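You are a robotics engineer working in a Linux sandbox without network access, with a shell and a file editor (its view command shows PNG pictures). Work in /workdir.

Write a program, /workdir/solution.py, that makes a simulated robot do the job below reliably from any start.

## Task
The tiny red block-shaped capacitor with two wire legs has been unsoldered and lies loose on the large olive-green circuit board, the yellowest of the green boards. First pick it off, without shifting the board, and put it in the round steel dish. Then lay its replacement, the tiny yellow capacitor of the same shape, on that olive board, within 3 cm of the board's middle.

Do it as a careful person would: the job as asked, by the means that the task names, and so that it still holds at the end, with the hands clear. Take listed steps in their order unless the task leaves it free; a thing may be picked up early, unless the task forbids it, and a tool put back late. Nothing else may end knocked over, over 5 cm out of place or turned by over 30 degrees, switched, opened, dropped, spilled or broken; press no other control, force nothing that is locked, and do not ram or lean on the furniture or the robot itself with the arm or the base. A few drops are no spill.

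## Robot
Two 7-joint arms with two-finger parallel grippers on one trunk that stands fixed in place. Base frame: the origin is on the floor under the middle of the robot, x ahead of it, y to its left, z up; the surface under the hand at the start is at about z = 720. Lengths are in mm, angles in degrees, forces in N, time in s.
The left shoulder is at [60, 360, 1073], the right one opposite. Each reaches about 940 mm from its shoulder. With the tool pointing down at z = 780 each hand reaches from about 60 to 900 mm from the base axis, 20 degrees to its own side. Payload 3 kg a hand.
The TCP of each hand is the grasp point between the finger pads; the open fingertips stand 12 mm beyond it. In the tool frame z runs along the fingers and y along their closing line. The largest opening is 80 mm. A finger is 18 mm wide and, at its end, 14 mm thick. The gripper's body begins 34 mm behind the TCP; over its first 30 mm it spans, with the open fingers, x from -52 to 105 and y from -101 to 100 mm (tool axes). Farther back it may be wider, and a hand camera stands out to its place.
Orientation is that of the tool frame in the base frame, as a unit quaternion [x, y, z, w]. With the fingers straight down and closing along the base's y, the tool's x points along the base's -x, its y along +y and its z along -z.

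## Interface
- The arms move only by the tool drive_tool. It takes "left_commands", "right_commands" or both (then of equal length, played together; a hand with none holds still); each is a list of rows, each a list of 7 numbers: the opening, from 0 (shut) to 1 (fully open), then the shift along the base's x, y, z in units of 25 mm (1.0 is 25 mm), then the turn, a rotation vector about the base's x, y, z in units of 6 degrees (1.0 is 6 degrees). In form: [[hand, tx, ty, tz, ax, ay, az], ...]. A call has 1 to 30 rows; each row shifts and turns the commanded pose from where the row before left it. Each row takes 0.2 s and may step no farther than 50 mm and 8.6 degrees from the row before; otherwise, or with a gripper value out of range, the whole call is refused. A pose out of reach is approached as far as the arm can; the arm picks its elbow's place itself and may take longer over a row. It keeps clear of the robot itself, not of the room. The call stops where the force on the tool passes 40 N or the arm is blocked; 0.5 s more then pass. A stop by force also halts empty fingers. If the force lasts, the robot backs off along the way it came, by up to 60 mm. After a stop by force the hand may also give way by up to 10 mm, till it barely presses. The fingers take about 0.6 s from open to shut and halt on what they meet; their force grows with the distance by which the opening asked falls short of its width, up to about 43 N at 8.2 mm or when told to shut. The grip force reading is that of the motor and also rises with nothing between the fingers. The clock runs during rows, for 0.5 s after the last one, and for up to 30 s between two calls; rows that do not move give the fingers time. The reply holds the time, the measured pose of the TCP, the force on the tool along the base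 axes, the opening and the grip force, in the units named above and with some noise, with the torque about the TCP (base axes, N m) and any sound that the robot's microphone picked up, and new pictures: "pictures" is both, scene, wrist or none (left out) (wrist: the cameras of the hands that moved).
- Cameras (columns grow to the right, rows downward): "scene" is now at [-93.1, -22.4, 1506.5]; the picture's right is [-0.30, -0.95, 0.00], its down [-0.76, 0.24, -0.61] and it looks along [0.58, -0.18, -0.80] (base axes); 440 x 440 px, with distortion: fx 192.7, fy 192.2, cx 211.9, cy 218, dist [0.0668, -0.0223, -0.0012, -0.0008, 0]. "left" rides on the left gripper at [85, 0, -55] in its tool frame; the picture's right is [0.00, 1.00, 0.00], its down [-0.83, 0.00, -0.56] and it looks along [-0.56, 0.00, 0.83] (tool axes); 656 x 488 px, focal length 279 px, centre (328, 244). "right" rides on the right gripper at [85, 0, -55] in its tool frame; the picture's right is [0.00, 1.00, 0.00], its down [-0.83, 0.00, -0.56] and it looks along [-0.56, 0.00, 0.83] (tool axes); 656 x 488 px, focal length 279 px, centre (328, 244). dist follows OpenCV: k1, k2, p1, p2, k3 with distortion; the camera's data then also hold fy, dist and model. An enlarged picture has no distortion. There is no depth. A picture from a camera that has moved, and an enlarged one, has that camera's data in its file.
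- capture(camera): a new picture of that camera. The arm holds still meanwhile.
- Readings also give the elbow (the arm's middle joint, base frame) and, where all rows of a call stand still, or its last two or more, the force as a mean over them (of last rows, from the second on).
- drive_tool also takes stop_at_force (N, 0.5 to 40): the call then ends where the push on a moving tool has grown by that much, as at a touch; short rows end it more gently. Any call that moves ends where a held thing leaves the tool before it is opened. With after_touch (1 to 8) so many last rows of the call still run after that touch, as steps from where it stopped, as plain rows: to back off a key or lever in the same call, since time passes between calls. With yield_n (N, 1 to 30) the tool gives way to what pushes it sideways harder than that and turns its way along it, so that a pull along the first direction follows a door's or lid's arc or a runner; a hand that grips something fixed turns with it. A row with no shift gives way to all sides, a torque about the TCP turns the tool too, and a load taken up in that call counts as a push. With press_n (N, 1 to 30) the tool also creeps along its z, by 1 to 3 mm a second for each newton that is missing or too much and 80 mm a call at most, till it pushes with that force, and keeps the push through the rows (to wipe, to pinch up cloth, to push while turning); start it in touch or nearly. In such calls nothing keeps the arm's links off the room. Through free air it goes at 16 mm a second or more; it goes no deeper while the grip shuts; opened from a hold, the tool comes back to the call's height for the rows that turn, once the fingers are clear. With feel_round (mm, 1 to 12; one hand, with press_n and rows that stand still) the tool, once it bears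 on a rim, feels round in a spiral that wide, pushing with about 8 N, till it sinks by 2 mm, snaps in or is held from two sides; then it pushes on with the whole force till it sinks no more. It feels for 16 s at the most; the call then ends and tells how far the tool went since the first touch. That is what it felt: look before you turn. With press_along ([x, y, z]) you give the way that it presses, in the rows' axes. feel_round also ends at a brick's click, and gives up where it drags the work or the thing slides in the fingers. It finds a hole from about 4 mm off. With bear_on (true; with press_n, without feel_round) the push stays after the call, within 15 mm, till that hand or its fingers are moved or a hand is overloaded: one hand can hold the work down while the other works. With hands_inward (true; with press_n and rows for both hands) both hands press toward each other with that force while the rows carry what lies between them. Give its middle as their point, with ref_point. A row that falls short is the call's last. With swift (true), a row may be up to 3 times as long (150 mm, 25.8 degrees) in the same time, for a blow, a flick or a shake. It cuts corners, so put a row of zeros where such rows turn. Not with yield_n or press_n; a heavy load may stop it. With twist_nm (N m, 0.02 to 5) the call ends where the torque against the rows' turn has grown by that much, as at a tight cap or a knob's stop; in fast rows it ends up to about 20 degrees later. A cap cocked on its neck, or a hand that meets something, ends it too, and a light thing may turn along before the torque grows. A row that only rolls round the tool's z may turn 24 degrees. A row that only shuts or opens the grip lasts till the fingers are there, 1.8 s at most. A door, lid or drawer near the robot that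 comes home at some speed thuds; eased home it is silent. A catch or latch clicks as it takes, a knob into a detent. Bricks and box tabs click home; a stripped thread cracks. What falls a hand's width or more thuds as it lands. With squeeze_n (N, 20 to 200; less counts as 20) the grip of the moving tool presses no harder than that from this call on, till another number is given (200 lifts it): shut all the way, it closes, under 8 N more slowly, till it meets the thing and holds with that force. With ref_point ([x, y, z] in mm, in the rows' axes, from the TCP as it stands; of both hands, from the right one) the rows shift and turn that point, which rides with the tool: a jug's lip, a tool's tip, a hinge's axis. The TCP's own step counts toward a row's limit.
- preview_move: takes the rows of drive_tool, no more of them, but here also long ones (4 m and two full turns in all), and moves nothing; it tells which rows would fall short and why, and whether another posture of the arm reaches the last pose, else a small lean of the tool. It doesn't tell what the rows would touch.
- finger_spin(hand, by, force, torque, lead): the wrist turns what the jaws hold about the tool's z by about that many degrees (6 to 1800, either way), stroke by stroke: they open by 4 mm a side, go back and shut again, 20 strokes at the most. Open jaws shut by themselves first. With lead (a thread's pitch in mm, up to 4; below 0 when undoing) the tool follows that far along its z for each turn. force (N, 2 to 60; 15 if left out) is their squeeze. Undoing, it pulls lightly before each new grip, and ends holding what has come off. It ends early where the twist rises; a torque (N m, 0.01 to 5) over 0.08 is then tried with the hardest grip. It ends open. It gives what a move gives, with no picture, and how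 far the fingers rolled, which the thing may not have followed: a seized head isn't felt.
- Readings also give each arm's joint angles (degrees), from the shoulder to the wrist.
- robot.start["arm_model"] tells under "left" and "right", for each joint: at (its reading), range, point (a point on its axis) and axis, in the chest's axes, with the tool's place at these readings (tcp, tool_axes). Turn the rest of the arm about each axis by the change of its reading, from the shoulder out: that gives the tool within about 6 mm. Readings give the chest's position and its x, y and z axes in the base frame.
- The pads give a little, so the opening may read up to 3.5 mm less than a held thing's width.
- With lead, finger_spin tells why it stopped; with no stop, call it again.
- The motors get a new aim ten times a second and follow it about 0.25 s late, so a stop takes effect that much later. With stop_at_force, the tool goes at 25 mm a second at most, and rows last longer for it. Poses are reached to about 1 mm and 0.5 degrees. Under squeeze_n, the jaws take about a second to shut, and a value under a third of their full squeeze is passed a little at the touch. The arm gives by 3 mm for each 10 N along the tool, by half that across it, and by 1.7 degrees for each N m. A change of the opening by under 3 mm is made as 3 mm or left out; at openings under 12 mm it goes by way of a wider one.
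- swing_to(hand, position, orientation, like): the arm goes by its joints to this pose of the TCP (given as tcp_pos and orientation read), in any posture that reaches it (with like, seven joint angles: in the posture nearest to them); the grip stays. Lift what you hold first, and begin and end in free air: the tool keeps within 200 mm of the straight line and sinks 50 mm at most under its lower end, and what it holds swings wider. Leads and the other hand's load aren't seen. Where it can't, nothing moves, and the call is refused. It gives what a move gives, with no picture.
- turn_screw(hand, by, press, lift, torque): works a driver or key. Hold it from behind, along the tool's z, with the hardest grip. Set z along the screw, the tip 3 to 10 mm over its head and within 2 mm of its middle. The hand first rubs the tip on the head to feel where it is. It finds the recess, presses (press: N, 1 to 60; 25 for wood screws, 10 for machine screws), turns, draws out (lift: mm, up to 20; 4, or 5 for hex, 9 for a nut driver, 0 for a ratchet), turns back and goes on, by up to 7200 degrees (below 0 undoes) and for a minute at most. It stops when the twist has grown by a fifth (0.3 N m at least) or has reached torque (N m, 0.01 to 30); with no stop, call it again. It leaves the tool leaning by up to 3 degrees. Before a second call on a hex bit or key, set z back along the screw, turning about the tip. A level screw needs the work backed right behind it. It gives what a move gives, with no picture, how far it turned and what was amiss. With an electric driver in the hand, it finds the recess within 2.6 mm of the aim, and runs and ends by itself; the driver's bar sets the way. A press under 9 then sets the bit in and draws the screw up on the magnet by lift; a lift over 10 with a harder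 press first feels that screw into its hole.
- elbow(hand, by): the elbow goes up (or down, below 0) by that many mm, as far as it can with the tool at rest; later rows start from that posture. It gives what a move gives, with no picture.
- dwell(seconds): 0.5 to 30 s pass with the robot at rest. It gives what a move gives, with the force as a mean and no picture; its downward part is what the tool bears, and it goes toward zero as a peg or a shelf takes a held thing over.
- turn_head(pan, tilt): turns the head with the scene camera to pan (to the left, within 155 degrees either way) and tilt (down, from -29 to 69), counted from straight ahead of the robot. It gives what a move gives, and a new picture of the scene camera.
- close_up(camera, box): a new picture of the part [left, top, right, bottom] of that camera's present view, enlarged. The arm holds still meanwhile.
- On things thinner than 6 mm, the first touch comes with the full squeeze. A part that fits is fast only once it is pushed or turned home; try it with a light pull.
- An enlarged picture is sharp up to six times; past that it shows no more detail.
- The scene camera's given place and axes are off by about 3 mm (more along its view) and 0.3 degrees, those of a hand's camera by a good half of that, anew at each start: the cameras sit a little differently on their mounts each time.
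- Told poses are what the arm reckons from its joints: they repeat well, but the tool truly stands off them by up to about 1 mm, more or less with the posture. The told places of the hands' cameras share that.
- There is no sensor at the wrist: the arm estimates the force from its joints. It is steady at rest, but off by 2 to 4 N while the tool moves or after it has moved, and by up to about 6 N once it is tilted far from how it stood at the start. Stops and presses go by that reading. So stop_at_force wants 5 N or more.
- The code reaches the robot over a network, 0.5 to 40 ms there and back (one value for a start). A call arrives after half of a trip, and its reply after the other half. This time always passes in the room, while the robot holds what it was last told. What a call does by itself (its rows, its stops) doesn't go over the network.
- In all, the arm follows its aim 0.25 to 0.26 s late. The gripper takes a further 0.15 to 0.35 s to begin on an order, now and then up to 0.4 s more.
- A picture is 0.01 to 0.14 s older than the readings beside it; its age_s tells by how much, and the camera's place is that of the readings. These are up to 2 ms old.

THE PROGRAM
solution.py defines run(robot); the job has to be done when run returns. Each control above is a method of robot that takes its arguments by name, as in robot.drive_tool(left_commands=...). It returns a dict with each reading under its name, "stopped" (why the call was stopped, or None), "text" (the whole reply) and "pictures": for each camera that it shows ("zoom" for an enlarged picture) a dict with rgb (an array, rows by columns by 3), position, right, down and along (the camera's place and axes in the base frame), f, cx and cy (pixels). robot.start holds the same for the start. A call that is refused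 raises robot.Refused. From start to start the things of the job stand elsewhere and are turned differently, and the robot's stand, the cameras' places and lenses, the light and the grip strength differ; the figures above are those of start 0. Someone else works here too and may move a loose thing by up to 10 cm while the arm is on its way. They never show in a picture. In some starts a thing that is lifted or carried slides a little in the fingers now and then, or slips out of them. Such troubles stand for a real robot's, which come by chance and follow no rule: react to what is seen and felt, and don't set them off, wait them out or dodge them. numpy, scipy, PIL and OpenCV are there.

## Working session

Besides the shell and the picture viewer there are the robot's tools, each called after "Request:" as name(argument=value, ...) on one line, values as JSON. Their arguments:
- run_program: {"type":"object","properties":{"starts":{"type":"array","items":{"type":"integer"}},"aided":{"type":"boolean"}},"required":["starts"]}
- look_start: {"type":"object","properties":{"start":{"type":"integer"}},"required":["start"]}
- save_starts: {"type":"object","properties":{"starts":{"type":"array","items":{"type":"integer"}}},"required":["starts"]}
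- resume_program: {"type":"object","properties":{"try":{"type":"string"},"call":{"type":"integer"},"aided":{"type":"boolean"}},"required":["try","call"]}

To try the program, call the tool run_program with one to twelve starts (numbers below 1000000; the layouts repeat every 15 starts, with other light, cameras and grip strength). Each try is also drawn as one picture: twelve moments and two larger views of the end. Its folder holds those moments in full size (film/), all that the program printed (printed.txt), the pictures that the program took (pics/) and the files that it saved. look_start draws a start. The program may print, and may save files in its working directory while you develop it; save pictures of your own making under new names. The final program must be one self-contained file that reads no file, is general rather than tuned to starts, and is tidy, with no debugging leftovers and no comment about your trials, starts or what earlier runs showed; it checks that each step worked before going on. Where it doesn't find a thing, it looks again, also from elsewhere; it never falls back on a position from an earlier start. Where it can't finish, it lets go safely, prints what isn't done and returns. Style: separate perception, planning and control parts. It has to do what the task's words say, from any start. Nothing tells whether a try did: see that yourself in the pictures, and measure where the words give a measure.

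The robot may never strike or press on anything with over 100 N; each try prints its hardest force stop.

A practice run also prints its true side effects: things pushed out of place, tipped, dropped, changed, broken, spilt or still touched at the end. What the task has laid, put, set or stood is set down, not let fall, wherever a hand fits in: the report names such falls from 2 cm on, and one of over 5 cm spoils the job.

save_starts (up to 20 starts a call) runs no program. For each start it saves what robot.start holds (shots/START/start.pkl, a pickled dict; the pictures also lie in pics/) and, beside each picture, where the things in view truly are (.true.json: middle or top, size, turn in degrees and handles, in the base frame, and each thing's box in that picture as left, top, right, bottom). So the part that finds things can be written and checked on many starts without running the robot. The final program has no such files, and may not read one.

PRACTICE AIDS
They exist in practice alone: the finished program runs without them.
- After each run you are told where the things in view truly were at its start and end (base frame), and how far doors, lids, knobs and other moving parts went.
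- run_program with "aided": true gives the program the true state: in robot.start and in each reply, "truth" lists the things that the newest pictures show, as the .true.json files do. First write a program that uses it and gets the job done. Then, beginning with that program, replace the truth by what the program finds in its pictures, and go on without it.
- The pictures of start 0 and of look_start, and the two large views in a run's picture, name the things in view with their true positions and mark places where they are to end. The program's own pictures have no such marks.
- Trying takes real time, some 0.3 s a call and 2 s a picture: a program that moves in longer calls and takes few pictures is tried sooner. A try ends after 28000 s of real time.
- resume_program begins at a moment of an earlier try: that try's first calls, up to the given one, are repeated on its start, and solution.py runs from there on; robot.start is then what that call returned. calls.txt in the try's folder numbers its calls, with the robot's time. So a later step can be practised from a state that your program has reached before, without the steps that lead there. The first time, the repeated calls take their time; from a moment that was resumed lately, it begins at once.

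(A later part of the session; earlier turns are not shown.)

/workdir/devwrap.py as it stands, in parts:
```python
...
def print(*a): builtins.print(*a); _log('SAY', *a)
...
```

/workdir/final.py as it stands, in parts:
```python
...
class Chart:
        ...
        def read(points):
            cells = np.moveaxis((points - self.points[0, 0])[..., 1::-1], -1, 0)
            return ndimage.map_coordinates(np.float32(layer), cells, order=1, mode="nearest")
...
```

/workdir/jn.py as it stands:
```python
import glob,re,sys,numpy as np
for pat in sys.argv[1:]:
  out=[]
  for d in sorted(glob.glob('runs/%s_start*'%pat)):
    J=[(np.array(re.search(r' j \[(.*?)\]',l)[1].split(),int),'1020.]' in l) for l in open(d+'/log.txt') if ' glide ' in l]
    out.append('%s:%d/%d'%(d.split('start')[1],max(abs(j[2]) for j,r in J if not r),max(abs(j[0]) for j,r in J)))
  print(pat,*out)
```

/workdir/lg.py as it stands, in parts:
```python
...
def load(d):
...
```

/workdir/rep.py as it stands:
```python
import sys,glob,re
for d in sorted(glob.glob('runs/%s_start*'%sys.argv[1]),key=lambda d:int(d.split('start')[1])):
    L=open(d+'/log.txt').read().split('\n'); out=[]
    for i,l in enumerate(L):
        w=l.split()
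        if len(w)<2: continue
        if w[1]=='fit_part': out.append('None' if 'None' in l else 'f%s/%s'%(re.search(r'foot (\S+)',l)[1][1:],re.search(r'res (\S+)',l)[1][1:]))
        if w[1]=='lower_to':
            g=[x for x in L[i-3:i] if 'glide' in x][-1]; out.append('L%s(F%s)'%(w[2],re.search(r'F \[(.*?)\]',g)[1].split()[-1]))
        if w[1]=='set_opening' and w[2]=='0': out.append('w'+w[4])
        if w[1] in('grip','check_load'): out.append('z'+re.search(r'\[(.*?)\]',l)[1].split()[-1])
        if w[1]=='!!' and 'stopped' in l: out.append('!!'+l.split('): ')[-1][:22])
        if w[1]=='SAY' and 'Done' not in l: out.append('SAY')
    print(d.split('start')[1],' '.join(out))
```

Request:
resume_program(try="014_start7", call=53, aided=true)

```text
start 7: the program ran to its end; ended at 286 s after 172 calls; force stops 0; side effects: none; picture: runs/018_start7/film.png
truly, at the start (base frame, mm): red film capacitor middle [763.0, 95.0, 759.0], turned -90.0 degrees; steel parts dish middle [370.0, -221.0, 741.0], turned 16.0 degrees; new yellow film capacitor middle [478.0, 155.0, 724.0], turned -29.0 degrees; olive power supply board middle [803.0, 91.0, 738.0], turned -101.0 degrees; blackened glass fuse middle [377.0, -209.0, 737.0], turned 46.0 degrees; cut-off white plug middle [606.0, -155.0, 727.0], turned -118.0 degrees; black remote control middle [578.0, -275.0, 729.0], turned -8.0 degrees; red handle housing middle [568.0, 97.0, 730.0], turned -89.0 degrees; black iron plug middle [684.0, -286.0, 743.0], turned -90.0 degrees; cream wire offcut middle [608.0, 85.0, 733.0]; red strip switch middle [677.0, -328.0, 751.0], turned to -12.0 degrees (shut -12.0, open 12.0); tiny blue sensor board middle [635.0, 74.0, 724.0], turned -40.0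 degrees; small clear cup middle [738.0, -157.0, 730.0], turned -48.0 degrees; slate capacitor middle [704.0, 3.0, 744.0], turned 132.0 degrees; long screwdriver middle [851.0, 174.0, 730.0], turned -35.0 degrees; long brown button board middle [774.0, -211.0, 726.0], turned -87.0 degrees
truly, at the end (base frame, mm): steel parts dish middle [372.0, -223.0, 741.0], turned 15.0 degrees; new yellow film capacitor middle [800.0, 93.0, 759.0], turned -20.0 degrees; olive power supply board middle [803.0, 91.0, 738.0], turned -101.0 degrees; small flux brush middle [556.0, -631.0, 724.0], turned -88.0 degrees; flux tin lid middle [610.0, -630.0, 739.0], turned -90.0 degrees; tin of flux paste middle [610.0, -630.0, 730.0], turned -90.0 degrees; block battery middle [650.0, -740.0, 744.0], turned -80.0 degrees; blue solder sucker middle [575.0, -784.0, 730.0], turned -90.0 degrees; solder sucker release button middle [575.0, -842.0, 743.0], slid to -0.0 (shut 0.0, open 3.0); black remote control middle [578.0, -275.0, 729.0], turned -8.0 degrees; red strip switch middle [677.0, -328.0, 751.0], turned to -12.0 degrees (shut -12.0, open 12.0)
truly, parts that move: red strip switch turns from -12 (shut) to 12 (open) degrees: -12 at the start, -12 to -12 on the way, -12 at the end; solder sucker release button slides from 0 (shut) to 3 (open) mm: -0 at the start, -0 to -0 on the way, -0 at the end
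The red capacitor: it slipped out of the fingers; trying again.
Done: the red capacitor lies in the dish, the yellow one on the board's middle.
```

Request:
run_program(starts=[52,53,54,55,56,57,58,59,60,61,62,66])

```text
start 52: the program ran to its end; ended at 151 s after 131 calls; force stops 0; side effects: none; picture: runs/019_start52/film.png
truly, at the start (base frame, mm): red film capacitor middle [763.0, 95.0, 759.0], turned -90.0 degrees; steel parts dish middle [370.0, -221.0, 741.0], turned 16.0 degrees; new yellow film capacitor middle [478.0, 155.0, 724.0], turned -29.0 degrees; olive power supply board middle [803.0, 91.0, 738.0], turned -101.0 degrees; black remote control middle [578.0, -275.0, 729.0], turned -8.0 degrees; black iron plug middle [684.0, -286.0, 743.0], turned -90.0 degrees; red strip switch middle [677.0, -328.0, 751.0], turned to -12.0 degrees (shut -12.0, open 12.0); cut-off white plug middle [606.0, -155.0, 727.0], turned -118.0 degrees; red handle housing middle [568.0, 97.0, 730.0], turned -89.0 degrees; cream wire offcut middle [608.0, 85.0, 733.0]; jack lead's cut tail middle [625.0, 118.0, 721.0]; cut jack lead middle [637.0, 98.0, 722.0], turned -90.0 degrees; tiny blue sensor board middle [635.0, 74.0, 724.0], turned -40.0 degrees; long screwdriver middle [851.0, 174.0, 730.0], turned -35.0 degrees; small grey capacitor middle [775.0, 135.0, 759.0], turned -121.0 degrees; small clear cup middle [738.0, -157.0, 730.0], turned -48.0 degrees
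truly, at the end (base frame, mm): red film capacitor middle [378.0, -235.0, 738.0], turned -62.0 degrees; steel parts dish middle [370.0, -221.0, 741.0], turned 16.0 degrees; new yellow film capacitor middle [797.0, 93.0, 759.0], turned -20.0 degrees; olive power supply board middle [803.0, 91.0, 738.0], turned -101.0 degrees; small flux brush middle [556.0, -631.0, 724.0], turned -88.0 degrees; flux tin lid middle [610.0, -630.0, 739.0], turned -90.0 degrees; tin of flux paste middle [610.0, -630.0, 730.0], turned -90.0 degrees; block battery middle [650.0, -740.0, 744.0], turned -80.0 degrees; blue solder sucker middle [575.0, -784.0, 730.0], turned -90.0 degrees; solder sucker release button middle [575.0, -842.0, 743.0], slid to -0.0 (shut 0.0, open 3.0); black remote control middle [578.0, -275.0, 729.0], turned -8.0 degrees; red strip switch middle [677.0, -328.0, 751.0], turned to -12.0 degrees (shut -12.0, open 12.0)
truly, parts that move: red strip switch turns from -12 (shut) to 12 (open) degrees: -12 at the start, -12 to -12 on the way, -12 at the end; solder sucker release button slides from 0 (shut) to 3 (open) mm: -0 at the start, -0 to -0 on the way, -0 at the end
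The red capacitor: it slipped out of the fingers; trying again.
Done: the red capacitor lies in the dish, the yellow one on the board's middle.

start 53: the program ran to its end; ended at 125 s after 108 calls; force stops 0; side effects: none; picture: runs/019_start53/film.png
truly, at the start (base frame, mm): red film capacitor middle [713.0, -5.0, 759.0], turned -90.0 degrees; steel parts dish middle [370.0, -108.0, 741.0], turned -12.0 degrees; olive power supply board middle [753.0, -9.0, 738.0], turned -101.0 degrees; cut-off white plug middle [556.0, -255.0, 727.0], turned -118.0 degrees; slate capacitor middle [654.0, -97.0, 744.0], turned 132.0 degrees; cream wire offcut middle [558.0, -15.0, 733.0]; fat black capacitor middle [723.0, -123.0, 747.0], turned 87.0 degrees; tiny blue sensor board middle [585.0, -26.0, 724.0], turned -40.0 degrees; long screwdriver middle [801.0, 74.0, 730.0], turned -35.0 degrees; red handle housing middle [518.0, -3.0, 730.0], turned -89.0 degrees; small clear cup middle [688.0, -257.0, 730.0], turned -48.0 degrees; cut jack lead middle [587.0, -2.0, 722.0], turned -90.0 degrees; teal disc capacitor middle [754.0, -131.0, 743.0], turned -53.0 degrees; small black capacitor middle [760.0, -69.0, 759.0], turned 134.0 degrees; jack lead's cut tail middle [575.0, 18.0, 721.0]; black iron plug middle [634.0, -386.0, 743.0], turned -90.0 degrees
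truly, at the end (base frame, mm): red film capacitor middle [364.0, -122.0, 738.0], turned -111.0 degrees; steel parts dish middle [370.0, -108.0, 741.0], turned -12.0 degrees; new yellow film capacitor middle [756.0, -7.0, 759.0], turned -153.0 degrees; olive power supply board middle [753.0, -9.0, 738.0], turned -101.0 degrees; small flux brush middle [506.0, -731.0, 724.0], turned -88.0 degrees; flux tin lid middle [560.0, -730.0, 739.0], turned -90.0 degrees; black remote control middle [528.0, -375.0, 729.0], turned -8.0 degrees; red strip switch middle [627.0, -428.0, 751.0], turned to -12.0 degrees (shut -12.0, open 12.0); tin of flux paste middle [560.0, -730.0, 730.0], turned -90.0 degrees; black iron plug middle [634.0, -386.0, 743.0], turned -90.0 degrees; block battery middle [600.0, -840.0, 744.0], turned -80.0 degrees; soldering iron rest middle [730.0, -650.0, 753.0], turned -90.0 degrees; cut-off white plug middle [556.0, -255.0, 727.0], turned -118.0 degrees
truly, parts that move: red strip switch turns from -12 (shut) to 12 (open) degrees: -12 at the start, -12 to -12 on the way, -12 at the end
Done: the red capacitor lies in the dish, the yellow one on the board's middle.

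start 54: the program ran to its end; ended at 147 s after 112 calls; force stops 0; side effects: none; picture: runs/019_start54/film.png
truly, at the start (base frame, mm): red film capacitor middle [813.0, -5.0, 759.0], turned -90.0 degrees; steel parts dish middle [409.0, -305.0, 741.0], turned -103.0 degrees; new yellow film capacitor middle [466.0, 10.0, 724.0], turned -174.0 degrees; olive power supply board middle [853.0, -9.0, 738.0], turned -101.0 degrees; black remote control middle [628.0, -375.0, 729.0], turned -8.0 degrees; black iron plug middle [734.0, -386.0, 743.0], turned -90.0 degrees; red strip switch middle [727.0, -428.0, 751.0], turned to -12.0 degrees (shut -12.0, open 12.0); cut-off white plug middle [656.0, -255.0, 727.0], turned -118.0 degrees; red handle housing middle [618.0, -3.0, 730.0], turned -89.0 degrees; cream wire offcut middle [658.0, -15.0, 733.0]; long screwdriver middle [901.0, 74.0, 730.0], turned -35.0 degrees; cut jack lead middle [687.0, -2.0, 722.0], turned -90.0 degrees; amplifier board middle [861.0, -374.0, 767.0], turned -99.0 degrees; small clear cup middle [788.0, -257.0, 730.0], turned -48.0 degrees; tiny blue sensor board middle [685.0, -26.0, 724.0], turned -40.0 degrees; small grey capacitor middle [825.0, 35.0, 759.0], turned -121.0 degrees
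truly, at the end (base frame, mm): red film capacitor middle [413.0, -281.0, 738.0], turned -17.0 degrees; steel parts dish middle [409.0, -305.0, 741.0], turned -103.0 degrees; new yellow film capacitor middle [847.0, -8.0, 759.0], turned -29.0 degrees; olive power supply board middle [853.0, -9.0, 738.0], turned -101.0 degrees; blackened glass fuse middle [417.0, -317.0, 737.0], turned -73.0 degrees; small flux brush middle [606.0, -731.0, 724.0], turned -88.0 degrees; black remote control middle [628.0, -375.0, 729.0], turned -8.0 degrees; flux tin lid middle [660.0, -730.0, 739.0], turned -90.0 degrees; tin of flux paste middle [660.0, -730.0, 730.0], turned -90.0 degrees; red strip switch middle [727.0, -428.0, 751.0], turned to -12.0 degrees (shut -12.0, open 12.0); black iron plug middle [734.0, -386.0, 743.0], turned -90.0 degrees
truly, parts that move: red strip switch turns from -12 (shut) to 12 (open) degrees: -12 at the start, -12 to -12 on the way, -12 at the end
Done: the red capacitor lies in the dish, the yellow one on the board's middle.

start 55: the program ran to its end; ended at 129 s after 108 calls; force stops 0; side effects: none; picture: runs/019_start55/film.png
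truly, at the start (base frame, mm): red film capacitor middle [713.0, -5.0, 759.0], turned -90.0 degrees; steel parts dish middle [380.0, -224.0, 741.0], turned -103.0 degrees; olive power supply board middle [753.0, -9.0, 738.0], turned -101.0 degrees; blackened glass fuse middle [388.0, -236.0, 737.0], turned -73.0 degrees; cut-off white plug middle [556.0, -255.0, 727.0], turned -118.0 degrees; black remote control middle [528.0, -375.0, 729.0], turned -8.0 degrees; black iron plug middle [634.0, -385.0, 743.0], turned -90.0 degrees; red strip switch middle [627.0, -427.0, 751.0], turned to -12.0 degrees (shut -12.0, open 12.0); small clear cup middle [688.0, -257.0, 730.0], turned -48.0 degrees; slate capacitor middle [654.0, -97.0, 744.0], turned 132.0 degrees; cream wire offcut middle [558.0, -15.0, 733.0]; red handle housing middle [518.0, -3.0, 730.0], turned -89.0 degrees; tiny blue sensor board middle [585.0, -26.0, 724.0], turned -40.0 degrees; red speaker wire middle [724.0, -303.0, 723.0]; long brown button board middle [724.0, -311.0, 726.0], turned -87.0 degrees; fat black capacitor middle [723.0, -123.0, 747.0], turned 87.0 degrees
truly, at the end (base frame, mm): red film capacitor middle [358.0, -212.0, 738.0], turned -31.0 degrees; steel parts dish middle [380.0, -224.0, 741.0], turned -103.0 degrees; new yellow film capacitor middle [751.0, -8.0, 759.0], turned -148.0 degrees; olive power supply board middle [753.0, -9.0, 738.0], turned -101.0 degrees; small flux brush middle [506.0, -730.0, 724.0], turned -88.0 degrees; flux tin lid middle [560.0, -730.0, 739.0], turned -90.0 degrees; black remote control middle [528.0, -375.0, 729.0], turned -8.0 degrees; red strip switch middle [627.0, -427.0, 751.0], turned to -12.0 degrees (shut -12.0, open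 12.0); tin of flux paste middle [560.0, -730.0, 730.0], turned -90.0 degrees; black iron plug middle [634.0, -385.0, 743.0], turned -90.0 degrees; blackened glass fuse middle [388.0, -236.0, 737.0], turned -73.0 degrees; block battery middle [600.0, -840.0, 744.0], turned -80.0 degrees; soldering iron rest middle [730.0, -650.0, 753.0], turned -90.0 degrees; cut-off white plug middle [556.0, -255.0, 727.0], turned -118.0 degrees
truly, parts that move: red strip switch turns from -12 (shut) to 12 (open) degrees: -12 at the start, -12 to -12 on the way, -12 at the end
Done: the red capacitor lies in the dish, the yellow one on the board's middle.

start 56: the program ran to its end; ended at 148 s after 112 calls; force stops 0; side effects: none; picture: runs/019_start56/film.png
truly, at the start (base frame, mm): red film capacitor middle [713.0, -5.0, 759.0], turned -90.0 degrees; steel parts dish middle [303.0, -205.0, 741.0], turned -39.0 degrees; olive power supply board middle [753.0, -9.0, 738.0], turned -101.0 degrees; cut-off white plug middle [556.0, -255.0, 727.0], turned -118.0 degrees; black iron plug middle [634.0, -386.0, 743.0], turned -90.0 degrees; black remote control middle [528.0, -375.0, 729.0], turned -8.0 degrees; small clear cup middle [688.0, -257.0, 730.0], turned -48.0 degrees; red strip switch middle [627.0, -428.0, 751.0], turned to -12.0 degrees (shut -12.0, open 12.0); slate capacitor middle [654.0, -97.0, 744.0], turned 132.0 degrees; red handle housing middle [518.0, -3.0, 730.0], turned -89.0 degrees; cream wire offcut middle [558.0, -15.0, 733.0]; jack lead's cut tail middle [575.0, 18.0, 721.0]; amplifier board middle [761.0, -374.0, 767.0], turned -99.0 degrees; red speaker wire middle [724.0, -303.0, 723.0]; cut jack lead middle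 [587.0, -2.0, 722.0], turned -90.0 degrees; long screwdriver middle [801.0, 74.0, 730.0], turned -35.0 degrees
truly, at the end (base frame, mm): steel parts dish middle [303.0, -205.0, 741.0], turned -39.0 degrees; new yellow film capacitor middle [748.0, -7.0, 759.0], turned -29.0 degrees; olive power supply board middle [753.0, -9.0, 738.0], turned -101.0 degrees; small flux brush middle [506.0, -731.0, 724.0], turned -88.0 degrees; flux tin lid middle [560.0, -730.0, 739.0], turned -90.0 degrees; black remote control middle [528.0, -375.0, 729.0], turned -8.0 degrees; red strip switch middle [627.0, -428.0, 751.0], turned to -12.0 degrees (shut -12.0, open 12.0); tin of flux paste middle [560.0, -730.0, 730.0], turned -90.0 degrees; black iron plug middle [634.0, -386.0, 743.0], turned -90.0 degrees; block battery middle [600.0, -840.0, 744.0], turned -80.0 degrees; soldering iron rest middle [730.0, -650.0, 753.0], turned -90.0 degrees; cut-off white plug middle [556.0, -255.0, 727.0], turned -118.0 degrees
truly, parts that move: red strip switch turns from -12 (shut) to 12 (open) degrees: -12 at the start, -12 to -12 on the way, -12 at the end
Done: the red capacitor lies in the dish, the yellow one on the board's middle.

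start 57: the program ran to its end; ended at 137 s after 108 calls; force stops 0; side effects: none; picture: runs/019_start57/film.png
truly, at the start (base frame, mm): red film capacitor middle [813.0, 95.0, 759.0], turned -90.0 degrees; steel parts dish middle [432.0, -197.0, 741.0], turned -76.0 degrees; new yellow film capacitor middle [623.0, 246.0, 724.0], turned -148.0 degrees; olive power supply board middle [853.0, 91.0, 738.0], turned -101.0 degrees; blackened glass fuse middle [444.0, -204.0, 737.0], turned -46.0 degrees; black remote control middle [628.0, -275.0, 729.0], turned -8.0 degrees; cut-off white plug middle [656.0, -155.0, 727.0], turned -118.0 degrees; black iron plug middle [734.0, -286.0, 743.0], turned -90.0 degrees; red strip switch middle [727.0, -328.0, 751.0], turned to -12.0 degrees (shut -12.0, open 12.0); red handle housing middle [618.0, 97.0, 730.0], turned -89.0 degrees; long screwdriver middle [901.0, 174.0, 730.0], turned -35.0 degrees; cream wire offcut middle [658.0, 85.0, 733.0]; small clear cup middle [788.0, -157.0, 730.0], turned -48.0 degrees; tiny blue sensor board middle [685.0, 74.0, 724.0], turned -40.0 degrees; amplifier board middle [861.0, -274.0, 767.0], turned -99.0 degrees; small grey capacitor middle [825.0, 135.0, 759.0], turned -121.0 degrees
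truly, at the end (base frame, mm): red film capacitor middle [420.0, -206.0, 738.0], turned -145.0 degrees; steel parts dish middle [432.0, -197.0, 741.0], turned -76.0 degrees; new yellow film capacitor middle [847.0, 91.0, 759.0], turned -18.0 degrees; olive power supply board middle [853.0, 91.0, 738.0], turned -101.0 degrees; small flux brush middle [606.0, -631.0, 724.0], turned -88.0 degrees; flux tin lid middle [660.0, -630.0, 739.0], turned -90.0 degrees; tin of flux paste middle [660.0, -630.0, 730.0], turned -90.0 degrees; blue solder sucker middle [625.0, -784.0, 730.0], turned -90.0 degrees; block battery middle [700.0, -740.0, 744.0], turned -80.0 degrees; solder sucker release button middle [625.0, -842.0, 743.0], slid to -0.0 (shut 0.0, open 3.0)
truly, parts that move: red strip switch turns from -12 (shut) to 12 (open) degrees: -12 at the start, -12 to -12 on the way, -12 at the end; solder sucker release button slides from 0 (shut) to 3 (open) mm: -0 at the start, -0 to -0 on the way, -0 at the end
Done: the red capacitor lies in the dish, the yellow one on the board's middle.

start 58: the program ran to its end; ended at 151 s after 112 calls; force stops 0; side effects: none; picture: runs/019_start58/film.png
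truly, at the start (base frame, mm): red film capacitor middle [763.0, 45.0, 759.0], turned -90.0 degrees; steel parts dish middle [358.0, -65.0, 741.0], turned 122.0 degrees; new yellow film capacitor middle [281.0, 187.0, 724.0], turned -108.0 degrees; olive power supply board middle [803.0, 41.0, 738.0], turned -101.0 degrees; cut-off white plug middle [606.0, -205.0, 727.0], turned -118.0 degrees; black remote control middle [578.0, -325.0, 729.0], turned -8.0 degrees; black iron plug middle [684.0, -336.0, 743.0], turned -90.0 degrees; red strip switch middle [677.0, -378.0, 751.0], turned to -12.0 degrees (shut -12.0, open 12.0); small clear cup middle [738.0, -207.0, 730.0], turned -48.0 degrees; slate capacitor middle [704.0, -47.0, 744.0], turned 132.0 degrees; red speaker wire middle [774.0, -253.0, 723.0]; long brown button board middle [774.0, -261.0, 726.0], turned -87.0 degrees; amplifier board middle [811.0, -324.0, 767.0], turned -99.0 degrees; black cable offcut middle [799.0, -215.0, 728.0]; fat black capacitor middle [773.0, -73.0, 747.0], turned 87.0 degrees; bent shield plate middle [809.0, -231.0, 731.0], turned -90.0 degrees
truly, at the end (base frame, mm): red film capacitor middle [374.0, -47.0, 738.0], turned -128.0 degrees; steel parts dish middle [358.0, -65.0, 741.0], turned 122.0 degrees; new yellow film capacitor middle [801.0, 43.0, 759.0], turned 27.0 degrees; olive power supply board middle [803.0, 41.0, 738.0], turned -101.0 degrees; small flux brush middle [556.0, -681.0, 724.0], turned -88.0 degrees; flux tin lid middle [610.0, -680.0, 739.0], turned -90.0 degrees; tin of flux paste middle [610.0, -680.0, 730.0], turned -90.0 degrees; black remote control middle [578.0, -325.0, 729.0], turned -8.0 degrees; red strip switch middle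 [677.0, -378.0, 751.0], turned to -12.0 degrees (shut -12.0, open 12.0); block battery middle [650.0, -790.0, 744.0], turned -80.0 degrees; blue solder sucker middle [575.0, -834.0, 730.0], turned -90.0 degrees; black iron plug middle [684.0, -336.0, 743.0], turned -90.0 degrees
truly, parts that move: red strip switch turns from -12 (shut) to 12 (open) degrees: -12 at the start, -12 to -12 on the way, -12 at the end
Done: the red capacitor lies in the dish, the yellow one on the board's middle.

start 59: the program ran to its end; ended at 140 s after 109 calls; force stops 0; side effects: none; picture: runs/019_start59/film.png
truly, at the start (base frame, mm): red film capacitor middle [713.0, 45.0, 759.0], turned -90.0 degrees; steel parts dish middle [302.0, -37.0, 741.0], turned -17.0 degrees; olive power supply board middle [753.0, 41.0, 738.0], turned -101.0 degrees; long screwdriver middle [801.0, 125.0, 730.0], turned -35.0 degrees; small grey capacitor middle [725.0, 85.0, 759.0], turned -121.0 degrees; small clear cup middle [688.0, -207.0, 730.0], turned -48.0 degrees; fat black capacitor middle [723.0, -73.0, 747.0], turned 87.0 degrees; slate capacitor middle [654.0, -47.0, 744.0], turned 132.0 degrees; cut-off white plug middle [556.0, -205.0, 727.0], turned -118.0 degrees; teal disc capacitor middle [754.0, -81.0, 743.0], turned -53.0 degrees; jack lead's cut tail middle [575.0, 69.0, 721.0]; black cable offcut middle [749.0, -215.0, 728.0]; amplifier board middle [761.0, -324.0, 767.0], turned -99.0 degrees; slim navy capacitor middle [778.0, -88.0, 744.0], turned -23.0 degrees; black iron plug middle [634.0, -335.0, 743.0], turned -90.0 degrees; big navy capacitor middle [791.0, -103.0, 746.0], turned -28.0 degrees
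truly, at the end (base frame, mm): steel parts dish middle [302.0, -37.0, 741.0], turned -17.0 degrees; new yellow film capacitor middle [756.0, 40.0, 759.0], turned 156.0 degrees; olive power supply board middle [753.0, 41.0, 738.0], turned -101.0 degrees; small flux brush middle [506.0, -680.0, 724.0], turned -88.0 degrees; flux tin lid middle [560.0, -680.0, 739.0], turned -90.0 degrees; tin of flux paste middle [560.0, -680.0, 730.0], turned -90.0 degrees; red strip switch middle [627.0, -377.0, 751.0], turned to -12.0 degrees (shut -12.0, open 12.0); black remote control middle [528.0, -325.0, 729.0], turned -8.0 degrees; block battery middle [600.0, -790.0, 744.0], turned -80.0 degrees; black iron plug middle [634.0, -335.0, 743.0], turned -90.0 degrees; blue solder sucker middle [525.0, -833.0, 730.0], turned -90.0 degrees; soldering iron rest middle [730.0, -600.0, 753.0], turned -90.0 degrees; reel of solder wire middle [686.0, -738.0, 737.0], turned -90.0 degrees; solder sucker release button middle [525.0, -892.0, 743.0], slid to -0.0 (shut 0.0, open 3.0)
truly, parts that move: red strip switch turns from -12 (shut) to 12 (open) degrees: -12 at the start, -12 to -12 on the way, -12 at the end; solder sucker release button slides from 0 (shut) to 3 (open) mm: -0 at the start, -0 to -0 on the way, -0 at the end
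Done: the red capacitor lies in the dish, the yellow one on the board's middle.

start 60: the program ran to its end; ended at 139 s after 104 calls; force stops 0; side effects: none; picture: runs/019_start60/film.png
truly, at the start (base frame, mm): red film capacitor middle [763.0, 45.0, 759.0], turned -90.0 degrees; steel parts dish middle [336.0, -308.0, 741.0], turned -85.0 degrees; new yellow film capacitor middle [286.0, 79.0, 724.0], turned -165.0 degrees; olive power supply board middle [803.0, 41.0, 738.0], turned -101.0 degrees; cut-off white plug middle [606.0, -205.0, 727.0], turned -118.0 degrees; black remote control middle [578.0, -325.0, 729.0], turned -8.0 degrees; black iron plug middle [684.0, -335.0, 743.0], turned -90.0 degrees; red strip switch middle [677.0, -377.0, 751.0], turned to -12.0 degrees (shut -12.0, open 12.0); long screwdriver middle [851.0, 125.0, 730.0], turned -35.0 degrees; red handle housing middle [568.0, 47.0, 730.0], turned -89.0 degrees; small clear cup middle [738.0, -207.0, 730.0], turned -48.0 degrees; cream wire offcut middle [608.0, 35.0, 733.0]; cut jack lead middle [637.0, 48.0, 722.0], turned -90.0 degrees; slate capacitor middle [704.0, -47.0, 744.0], turned 132.0 degrees; small grey capacitor middle [775.0, 85.0, 759.0], turned -121.0 degrees; tiny blue sensor board middle [635.0, 24.0, 724.0], turned -40.0 degrees
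truly, at the end (base frame, mm): red film capacitor middle [341.0, -280.0, 738.0], turned -97.0 degrees; steel parts dish middle [336.0, -308.0, 741.0], turned -85.0 degrees; new yellow film capacitor middle [781.0, 46.0, 759.0], turned -6.0 degrees; olive power supply board middle [803.0, 41.0, 738.0], turned -101.0 degrees; small flux brush middle [556.0, -680.0, 724.0], turned -88.0 degrees; flux tin lid middle [610.0, -680.0, 739.0], turned -90.0 degrees; tin of flux paste middle [610.0, -680.0, 730.0], turned -90.0 degrees; blackened glass fuse middle [347.0, -317.0, 737.0], turned -55.0 degrees; black remote control middle [578.0, -325.0, 729.0], turned -8.0 degrees; red strip switch middle [677.0, -377.0, 751.0], turned to -12.0 degrees (shut -12.0, open 12.0); block battery middle [650.0, -790.0, 744.0], turned -80.0 degrees; blue solder sucker middle [575.0, -833.0, 730.0], turned -90.0 degrees; black iron plug middle [684.0, -335.0, 743.0], turned -90.0 degrees
truly, parts that move: red strip switch turns from -12 (shut) to 12 (open) degrees: -12 at the start, -12 to -12 on the way, -12 at the end
The yellow capacitor: it slipped out of the fingers; trying again.
Done: the red capacitor lies in the dish, the yellow one on the board's middle.

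start 61: the program ran to its end; ended at 137 s after 109 calls; force stops 0; side effects: none; picture: runs/019_start61/film.png
truly, at the start (base frame, mm): red film capacitor middle [763.0, -5.0, 759.0], turned -90.0 degrees; steel parts dish middle [388.0, -332.0, 741.0], turned -39.0 degrees; new yellow film capacitor middle [394.0, 182.0, 724.0], turned -138.0 degrees; olive power supply board middle [803.0, -9.0, 738.0], turned -101.0 degrees; blackened glass fuse middle [402.0, -331.0, 737.0], turned -9.0 degrees; black remote control middle [578.0, -375.0, 729.0], turned -8.0 degrees; cut-off white plug middle [606.0, -255.0, 727.0], turned -118.0 degrees; black iron plug middle [684.0, -386.0, 743.0], turned -90.0 degrees; red handle housing middle [568.0, -3.0, 730.0], turned -89.0 degrees; red strip switch middle [677.0, -428.0, 751.0], turned to -12.0 degrees (shut -12.0, open 12.0); cream wire offcut middle [608.0, -15.0, 733.0]; cut jack lead middle [637.0, -2.0, 722.0], turned -90.0 degrees; long screwdriver middle [851.0, 74.0, 730.0], turned -35.0 degrees; tiny blue sensor board middle [635.0, -26.0, 724.0], turned -40.0 degrees; small clear cup middle [738.0, -257.0, 730.0], turned -48.0 degrees; slate capacitor middle [704.0, -97.0, 744.0], turned 132.0 degrees
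truly, at the end (base frame, mm): red film capacitor middle [382.0, -304.0, 738.0], turned -78.0 degrees; steel parts dish middle [388.0, -332.0, 741.0], turned -39.0 degrees; new yellow film capacitor middle [799.0, -9.0, 759.0], turned -19.0 degrees; olive power supply board middle [803.0, -9.0, 738.0], turned -101.0 degrees; blackened glass fuse middle [402.0, -331.0, 737.0], turned -9.0 degrees; small flux brush middle [556.0, -731.0, 724.0], turned -88.0 degrees; flux tin lid middle [610.0, -730.0, 739.0], turned -90.0 degrees; black remote control middle [578.0, -375.0, 729.0], turned -8.0 degrees; tin of flux paste middle [610.0, -730.0, 730.0], turned -90.0 degrees; red strip switch middle [677.0, -428.0, 751.0], turned to -12.0 degrees (shut -12.0, open 12.0); black iron plug middle [684.0, -386.0, 743.0], turned -90.0 degrees
truly, parts that move: red strip switch turns from -12 (shut) to 12 (open) degrees: -12 at the start, -12 to -12 on the way, -12 at the end
Done: the red capacitor lies in the dish, the yellow one on the board's middle.

start 62: the program ran to its end; ended at 130 s after 108 calls; force stops 0; side effects: none; picture: runs/019_start62/film.png
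truly, at the start (base frame, mm): red film capacitor middle [713.0, 45.0, 759.0], turned -90.0 degrees; steel parts dish middle [336.0, 1.0, 741.0], turned 147.0 degrees; olive power supply board middle [753.0, 41.0, 738.0], turned -101.0 degrees; slate capacitor middle [654.0, -47.0, 744.0], turned 132.0 degrees; cut-off white plug middle [556.0, -205.0, 727.0], turned -118.0 degrees; small clear cup middle [688.0, -207.0, 730.0], turned -48.0 degrees; fat black capacitor middle [723.0, -73.0, 747.0], turned 87.0 degrees; teal disc capacitor middle [754.0, -81.0, 743.0], turned -53.0 degrees; black iron plug middle [634.0, -335.0, 743.0], turned -90.0 degrees; black cable offcut middle [749.0, -215.0, 728.0]; small black capacitor middle [760.0, -19.0, 759.0], turned 134.0 degrees; slim navy capacitor middle [778.0, -88.0, 744.0], turned -23.0 degrees; long television board middle [777.0, -84.0, 732.0], turned -83.0 degrees; red speaker wire middle [724.0, -253.0, 723.0]; big navy capacitor middle [791.0, -103.0, 746.0], turned -28.0 degrees; bent shield plate middle [759.0, -231.0, 731.0], turned -90.0 degrees
truly, at the end (base frame, mm): steel parts dish middle [336.0, 1.0, 741.0], turned 147.0 degrees; new yellow film capacitor middle [758.0, 40.0, 759.0], turned -100.0 degrees; olive power supply board middle [753.0, 41.0, 738.0], turned -101.0 degrees; small flux brush middle [506.0, -680.0, 724.0], turned -88.0 degrees; flux tin lid middle [560.0, -680.0, 739.0], turned -90.0 degrees; tin of flux paste middle [560.0, -680.0, 730.0], turned -90.0 degrees; red strip switch middle [627.0, -377.0, 751.0], turned to -12.0 degrees (shut -12.0, open 12.0); black remote control middle [528.0, -325.0, 729.0], turned -8.0 degrees; block battery middle [600.0, -790.0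, 744.0], turned -80.0 degrees; black iron plug middle [634.0, -335.0, 743.0], turned -90.0 degrees; blue solder sucker middle [525.0, -833.0, 730.0], turned -90.0 degrees; soldering iron rest middle [730.0, -600.0, 753.0], turned -90.0 degrees; reel of solder wire middle [686.0, -738.0, 737.0], turned -90.0 degrees; solder sucker release button middle [525.0, -892.0, 743.0], slid to -0.0 (shut 0.0, open 3.0)
truly, parts that move: red strip switch turns from -12 (shut) to 12 (open) degrees: -12 at the start, -12 to -12 on the way, -12 at the end; solder sucker release button slides from 0 (shut) to 3 (open) mm: -0 at the start, -0 to -0 on the way, -0 at the end
The yellow capacitor: it slipped out of the fingers; trying again.
Done: the red capacitor lies in the dish, the yellow one on the board's middle.

start 66: the program ran to its end; ended at 132 s after 110 calls; force stops 0; side effects: none; picture: runs/019_start66/film.png
truly, at the start (base frame, mm): red film capacitor middle [813.0, -5.0, 759.0], turned -90.0 degrees; steel parts dish middle [425.0, -387.0, 741.0], turned 43.0 degrees; new yellow film capacitor middle [481.0, 135.0, 724.0], turned 179.0 degrees; olive power supply board middle [853.0, -9.0, 738.0], turned -101.0 degrees; blackened glass fuse middle [426.0, -373.0, 737.0], turned 73.0 degrees; red handle housing middle [618.0, -3.0, 730.0], turned -89.0 degrees; cream wire offcut middle [658.0, -15.0, 733.0]; long screwdriver middle [901.0, 74.0, 730.0], turned -35.0 degrees; black remote control middle [628.0, -375.0, 729.0], turned -8.0 degrees; cut-off white plug middle [656.0, -255.0, 727.0], turned -118.0 degrees; tiny blue sensor board middle [685.0, -26.0, 724.0], turned -40.0 degrees; black iron plug middle [734.0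, -386.0, 743.0], turned -90.0 degrees; slate capacitor middle [754.0, -97.0, 744.0], turned 132.0 degrees; red strip switch middle [727.0, -428.0, 751.0], turned to -12.0 degrees (shut -12.0, open 12.0)
truly, at the end (base frame, mm): red film capacitor middle [446.0, -398.0, 738.0], turned 72.0 degrees; steel parts dish middle [425.0, -387.0, 741.0], turned 43.0 degrees; new yellow film capacitor middle [850.0, -10.0, 759.0], turned 18.0 degrees; olive power supply board middle [853.0, -9.0, 738.0], turned -101.0 degrees; blackened glass fuse middle [426.0, -373.0, 737.0], turned 73.0 degrees; small flux brush middle [606.0, -731.0, 724.0], turned -88.0 degrees; black remote control middle [628.0, -375.0, 729.0], turned -8.0 degrees; flux tin lid middle [660.0, -730.0, 739.0], turned -90.0 degrees; tin of flux paste middle [660.0, -730.0, 730.0], turned -90.0 degrees; black iron plug middle [734.0, -386.0, 743.0], turned -90.0 degrees
truly, parts that move: red strip switch turns from -12 (shut) to 12 (open) degrees: -12 at the start, -12 to -12 on the way, -12 at the end
Done: the red capacitor lies in the dish, the yellow one on the board's middle.
```

```bash
cd /workdir && python rep.py 019 2>&1 | cut -c1-200 | tail -30; python jn.py 019 | tail -14; grep -h '!!' runs/019_start*/log.txt | cut -c1-150
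```

```text
52 f54.9/.05 f54.8/.08 L0.4(F-0.4) w19.9 z9.8 !!the held thing left th SAY f20.2/.03 f20.4/.05 L1.0(F0.2) w19.9 z8.9 z8.9 L0.9(F0.4) f34.1/.05 f19.6/.04 f19.9/.05 L0.9(F-0.6) w19.9 z9.1 z14.7 L0.4(F1.
53 f55.8/.05 f55.8/.05 L0.7(F-1.5) w19.5 z9.8 z10.4 L0.4(F0.1) f34.6/.05 f20.3/.05 f20.0/.05 L0.5(F-2.6) w19.5 z8.9 z11.7 L0.8(F-0.6) f55.7/.05
54 f55.9/.05 f55.8/.11 L0.6(F-0.2) w13.7 z11.7 z11.7 L0.6(F1.1) f34.2/.05 f19.7/.03 f20.3/.05 L1.0(F1.0) w19.4 z9.7 z9.7 L0.6(F0.8) f55.3/.09
55 f55.6/.05 f55.1/.09 L0.2(F-0.8) w19.6 z8.9 z11.1 L0.4(F-0.4) f34.7/.04 f20.2/.08 f20.2/.03 L0.8(F-0.7) w19.6 z9.6 z9.6 L1.0(F0.8) f55.3/.05
56 f56.3/.07 f56.1/.08 L0.7(F-0.2) w19.7 z9.1 z9.1 L0.4(F-0.9) f35.6/.06 f19.6/.15 f19.3/.03 L0.4(F0.2) w19.7 z9.7 z10.1 L1.1(F0.6) f56.5/.21
57 f56.5/.07 f56.6/.09 L0.3(F-0.3) w19.7 z9.8 z9.8 L0.6(F-0.2) f35.9/.03 f20.7/.04 f20.4/.04 L0.4(F-0.3) w19.7 z9.5 z9.7 L0.6(F-0.3) f55.3/.06
58 f55.9/.06 f55.8/.08 L0.5(F1.5) w19.6 z9.4 z9.4 L1.0(F0.5) f34.3/.04 f19.8/.07 f20.9/.04 L0.6(F0.1) w19.6 z9. z9. L1.0(F0.9) f56.4/.07
59 f56.5/.06 f56.6/.12 L0.8(F1.2) w19.3 z9.8 z9.8 L0.9(F1.6) f34.1/.05 f20.4/.08 f19.3/.16 L0.6(F0.1) w19.5 z9.1 z9.1 L0.5(F-0.4) f56.1/.10
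60 f55.7/.06 f55.8/.09 L0.8(F-0.7) w19.2 z10.2 z10.2 L0.6(F-0.8) f33.8/.05 f19.5/.09 f19.8/.07 L1.0(F0.9) w19.4 z8.6 !!the held thing left th SAY f55.8/.04
61 f55.8/.07 f56.7/.10 L0.9(F3.8) w19.4 z10.3 z10.3 L0.6(F2.9) f35.2/.10 f19.7/.03 f21.1/.10 L0.4(F3.7) w19.6 z9.1 z11. L0.7(F2.6) f56.5/.05
62 f56.4/.05 f56.3/.12 L0.7(F-1.8) w19.4 z10.1 z13.7 L0.5(F0.7) f35.7/.05 f19.7/.04 f20.2/.12 L0.4(F-1.0) w19.6 z11.1 z14.4 !!the held thing left th SAY f56.4/.06
66 f56.1/.06 f55.8/.05 L0.8(F-1.2) w13.7 z10.9 z11.7 !!the force on the tool  L0.7(F-1.2) f33.9/.04 f20.1/.03 f19.9/.04 L1.1(F0.5) w19.7 z9.3 z11.7 L1.1(F-0.6) f54.6/.07
019 52:30/53 53:49/32 54:41/53 55:42/43 56:131/128 57:45/46 58:48/46 59:143/132 60:74/59 61:58/56 62:37/39 66:44/35
58.7   !! ['stopped in row 13 (left hand): the held thing left the tool; the commanded pose is now the measured one']
121.8   !! ['stopped in row 28 (left hand): the held thing left the tool; the commanded pose is now the measured one']
115.6   !! ['stopped in row 3 (left hand): the held thing left the tool; the commanded pose is now the measured one']
66.3   !! ['stopped in row 4 (right hand): the force on the tool changed by as much as was asked; the commanded pose now l']
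```

View /workdir/runs/019_start59/film.png

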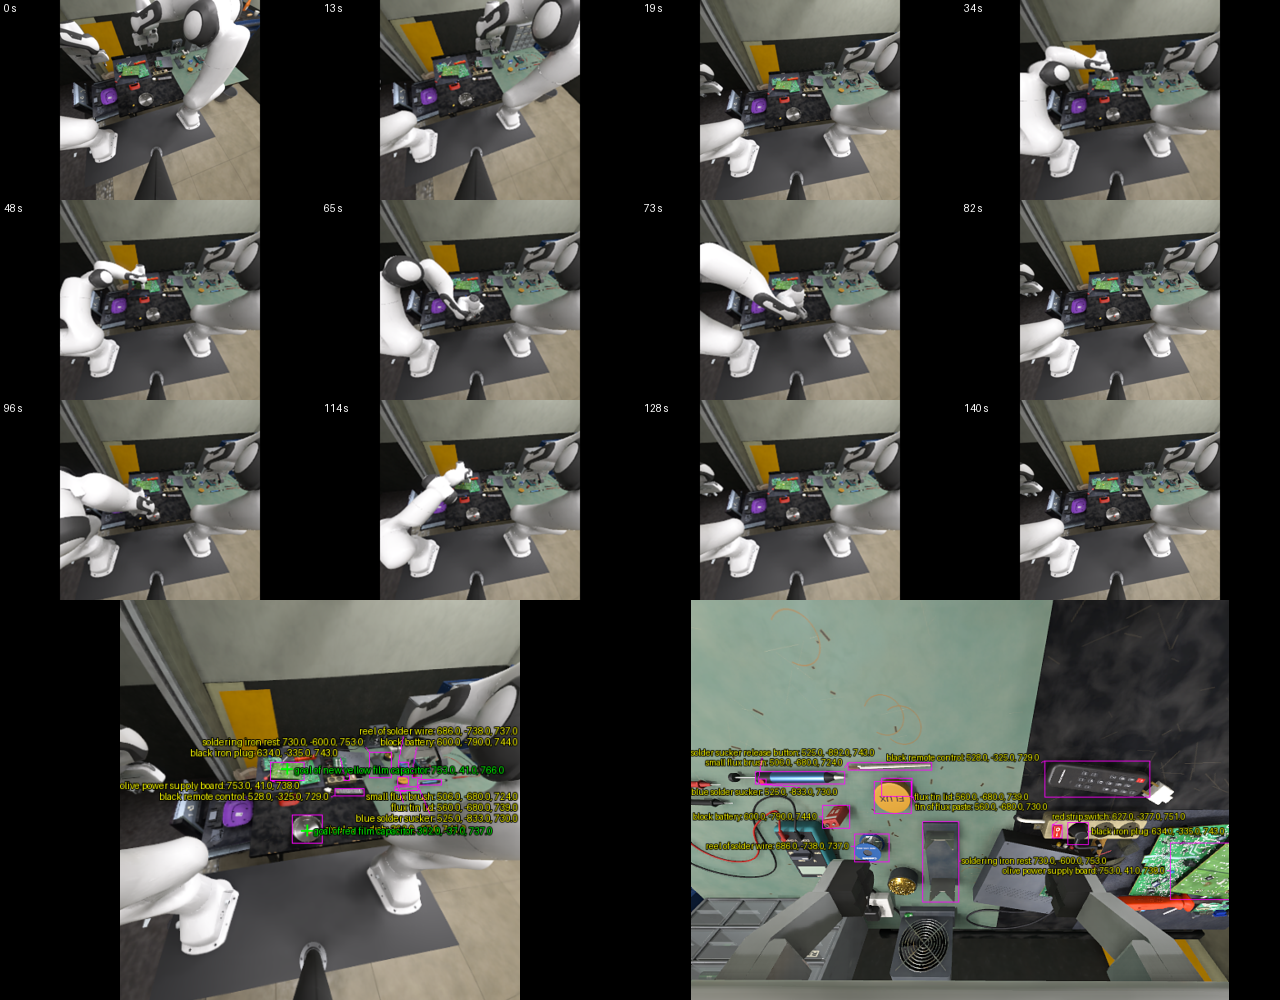

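```bash
cd /workdir && python - <<'E'
import pickle,glob,numpy as np
for d in sorted(glob.glob('runs/019_start*')):
    P=pickle.load(open(d+'/pics.pkl','rb'))
    e=np.array([p['st'][s+'_elbow'] for p in P for s in('left','right')]); print(d[-2:],e[e[:,2].argmin()].round(),end='; ')
E
echo; grep -E 'glide|park|plan_g' runs/019_start59/log.txt | awk '$1>80' | sed 's/ via.*j \[/ j [/' | cut -c1-120
```

```text
52 [ 373.  268. 1093.]; 53 [ 362. -246. 1123.]; 54 [ 374.  273. 1051.]; 55 [ 361.  239. 1108.]; 56 [ 312.  152. 1074.]; 57 [ 381.  303. 1085.]; 58 [ 370. -256. 1068.]; 59 [ 313.  159. 1121.]; 60 [ 356.  250. 1155.]; 61 [ 375.  273. 1080.]; 62 [ 361.  263. 1155.]; 66 [ 376. -277. 1060.]; 
80.7 park left [ 420.2  559.5 1020.1] j [-30 -20   1 148   0  52 -29] [#28 0.0s]
87.7 glide left [261.4  73.6 875. ] -48 0 j [ -2 -18  65 163  36  29 -19] d 262 [#33 0.0s]
89.2 glide left [321.1 126.8 875. ] -48 0 j [-11 -17  60 164  32  28 -28] d 262 [#35 0.0s]
89.2 plan_grip left 3 [290.4  98.9 733.9] 39 0 [#37 1.3s]
89.2 plan_grip right 1 [290.4  98.9 733.9] 39 0 [#37 1.1s]
95.7 glide left [318.5  63.7 830. ] 39 0 j [-54 -20 113 154  47  26  54] d 307 [#37 0.0s]
96.8 glide left [318.5  63.7 793.9] 39 0 j [-67 -26 128 151  59  24  45] d 314 [#37 0.0s]
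98.0 glide left [290.4  98.9 778.9] 39 0 j [-68 -24 132 157  68  19  38] d 274 [#39 0.0s]
99.3 glide left [290.7  99.9 779.3] 38 0 j [-68 -24 132 157  68  18  38] d 274 [#41 0.0s]
104.2 glide left [290.7  99.9 737.4] 38 0 j [-77 -32 143 151  84  19  26] d 290 [#41 0.0s]
105.4 glide left [290.7  99.9 733.4] 38 0 j [-76 -34 142 151  86  20  24] d 292 [#41 0.0s]
108.5 glide left [291.  100.1 784.1] 38 -0 j [-66 -23 129 157  67  19  38] d 272 [#41 0.0s]
113.7 glide left [753.3  40.8 784.1] -25 0 j [-132  -70  140   62   43   62  -17] d 680 [#41 0.0s]
115.8 glide left [753.2  40.9 784.6] -25 0 j [-131  -70  140   63   44   61  -18] d 680 [#43 0.0s]
117.5 glide left [753.2  40.9 775.6] -25 0 j [-132  -71  140   62   44   61  -17] d 681 [#43 0.0s]
118.7 glide left [753.2  40.9 771.6] -25 0 j [-132  -71  140   62   44   60  -17] d 682 [#43 0.0s]
121.9 glide left [753.3  40.7 830. ] -24 -0 j [-131  -65  139   65   42   63  -17] d 675 [#43 0.0s]
124.2 glide left [620.  248.4 906. ] -15 -0 j [-111  -32  120  121   38   48  -29] d 484 [#43 0.0s]
128.3 park left [ 420.   559.7 1020.1] j [-30 -20   1 148   0  52 -29] [#43 0.0s]
132.8 glide left [736.6   4.4 911. ] -25 0 j [ 15  52  20  65 -17  66  10] d 678 [#43 0.0s]
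134.3 glide left [733.9   7.1 911. ] -25 0 j [ 14  51  20  67 -17  65  11] d 674 [#44 0.0s]
135.7 glide left [767.2  79.8 911. ] -25 0 j [  9  51  19  68 -17  64   4] d 674 [#46 0.0s]
138.6 glide left [628.3 271.8 954.9] -15 0 j [-13  14  22 120  -7  47  -1] d 495 [#48 0.0s]
140.4 park left [ 419.5  560.7 1019.8] j [-30 -20   1 148   1  52 -30] [#48 0.0s]
```

```bash
cd /workdir && grep -v '#DEV' final.py > solution.py && python -m py_compile solution.py && (python -m pyflakes solution.py; python -m pycodestyle --max-line-length=100 solution.py) 2>&1 | head; awk 'length>100{print FILENAME": "FNR}' solution.py; grep -nE "open\(|pickle|truth|INFO|DEV|start [0-9]|trial|\.h =" solution.py; python - <<'E'
import ast,re
s=open('/workdir/solution.py').read(); t=ast.parse(s)
names=[n.name for n in ast.walk(t) if isinstance(n,(ast.FunctionDef,ast.ClassDef))]+[x.id for n in t.body if isinstance(n,ast.Assign) for x in n.targets]
print('unused:',[n for n in names if len(re.findall(r'\b'+n+r'\b',s))<2], '\n\n\n\n' in s, len(s.split('\n')))
E
sed -n '/^def fit_part/,/^def likeness/p' solution.py | tail -18; md5sum solution.py
```

```text
python3.13: No module named pyflakes
python3.13: No module named pycodestyle
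unused: [] False 1089
    fits = [(optimize.least_squares(misfit, [*near, yaw, 0, 0, 0], args=(size,), loss="soft_l1",
                                    f_scale=0.15, max_nfev=60), size)
            for size in itertools.permutations(PART_SIZE) if size[0] > size[1]
            for yaw in (20, 65, 110, 155)]
    fit, size = min(fits, key=lambda pair: pair[0].cost)
    matches = np.abs(fit.fun[:-2]).mean() < 0.6 and -1.0 < fit.x[-1] < 1.8
    return part(fit.x, size) if matches else None


def clutter(chart):
    """Where a chart differs from its prevailing colour by more than a shadow would."""
    tone = np.log(blur(chart.rgb, 1.0) + 0.08)
    tone -= np.median(tone[chart.seen], axis=0)
    odd = (np.ptp(tone, axis=2) > 0.45) | (tone.mean(2) > 0.7)
    return morph(odd & chart.seen, cv2.MORPH_OPEN, 5)


def likeness(views, centre):
a040c631d9eb46035609a60fc156482e  solution.py
```

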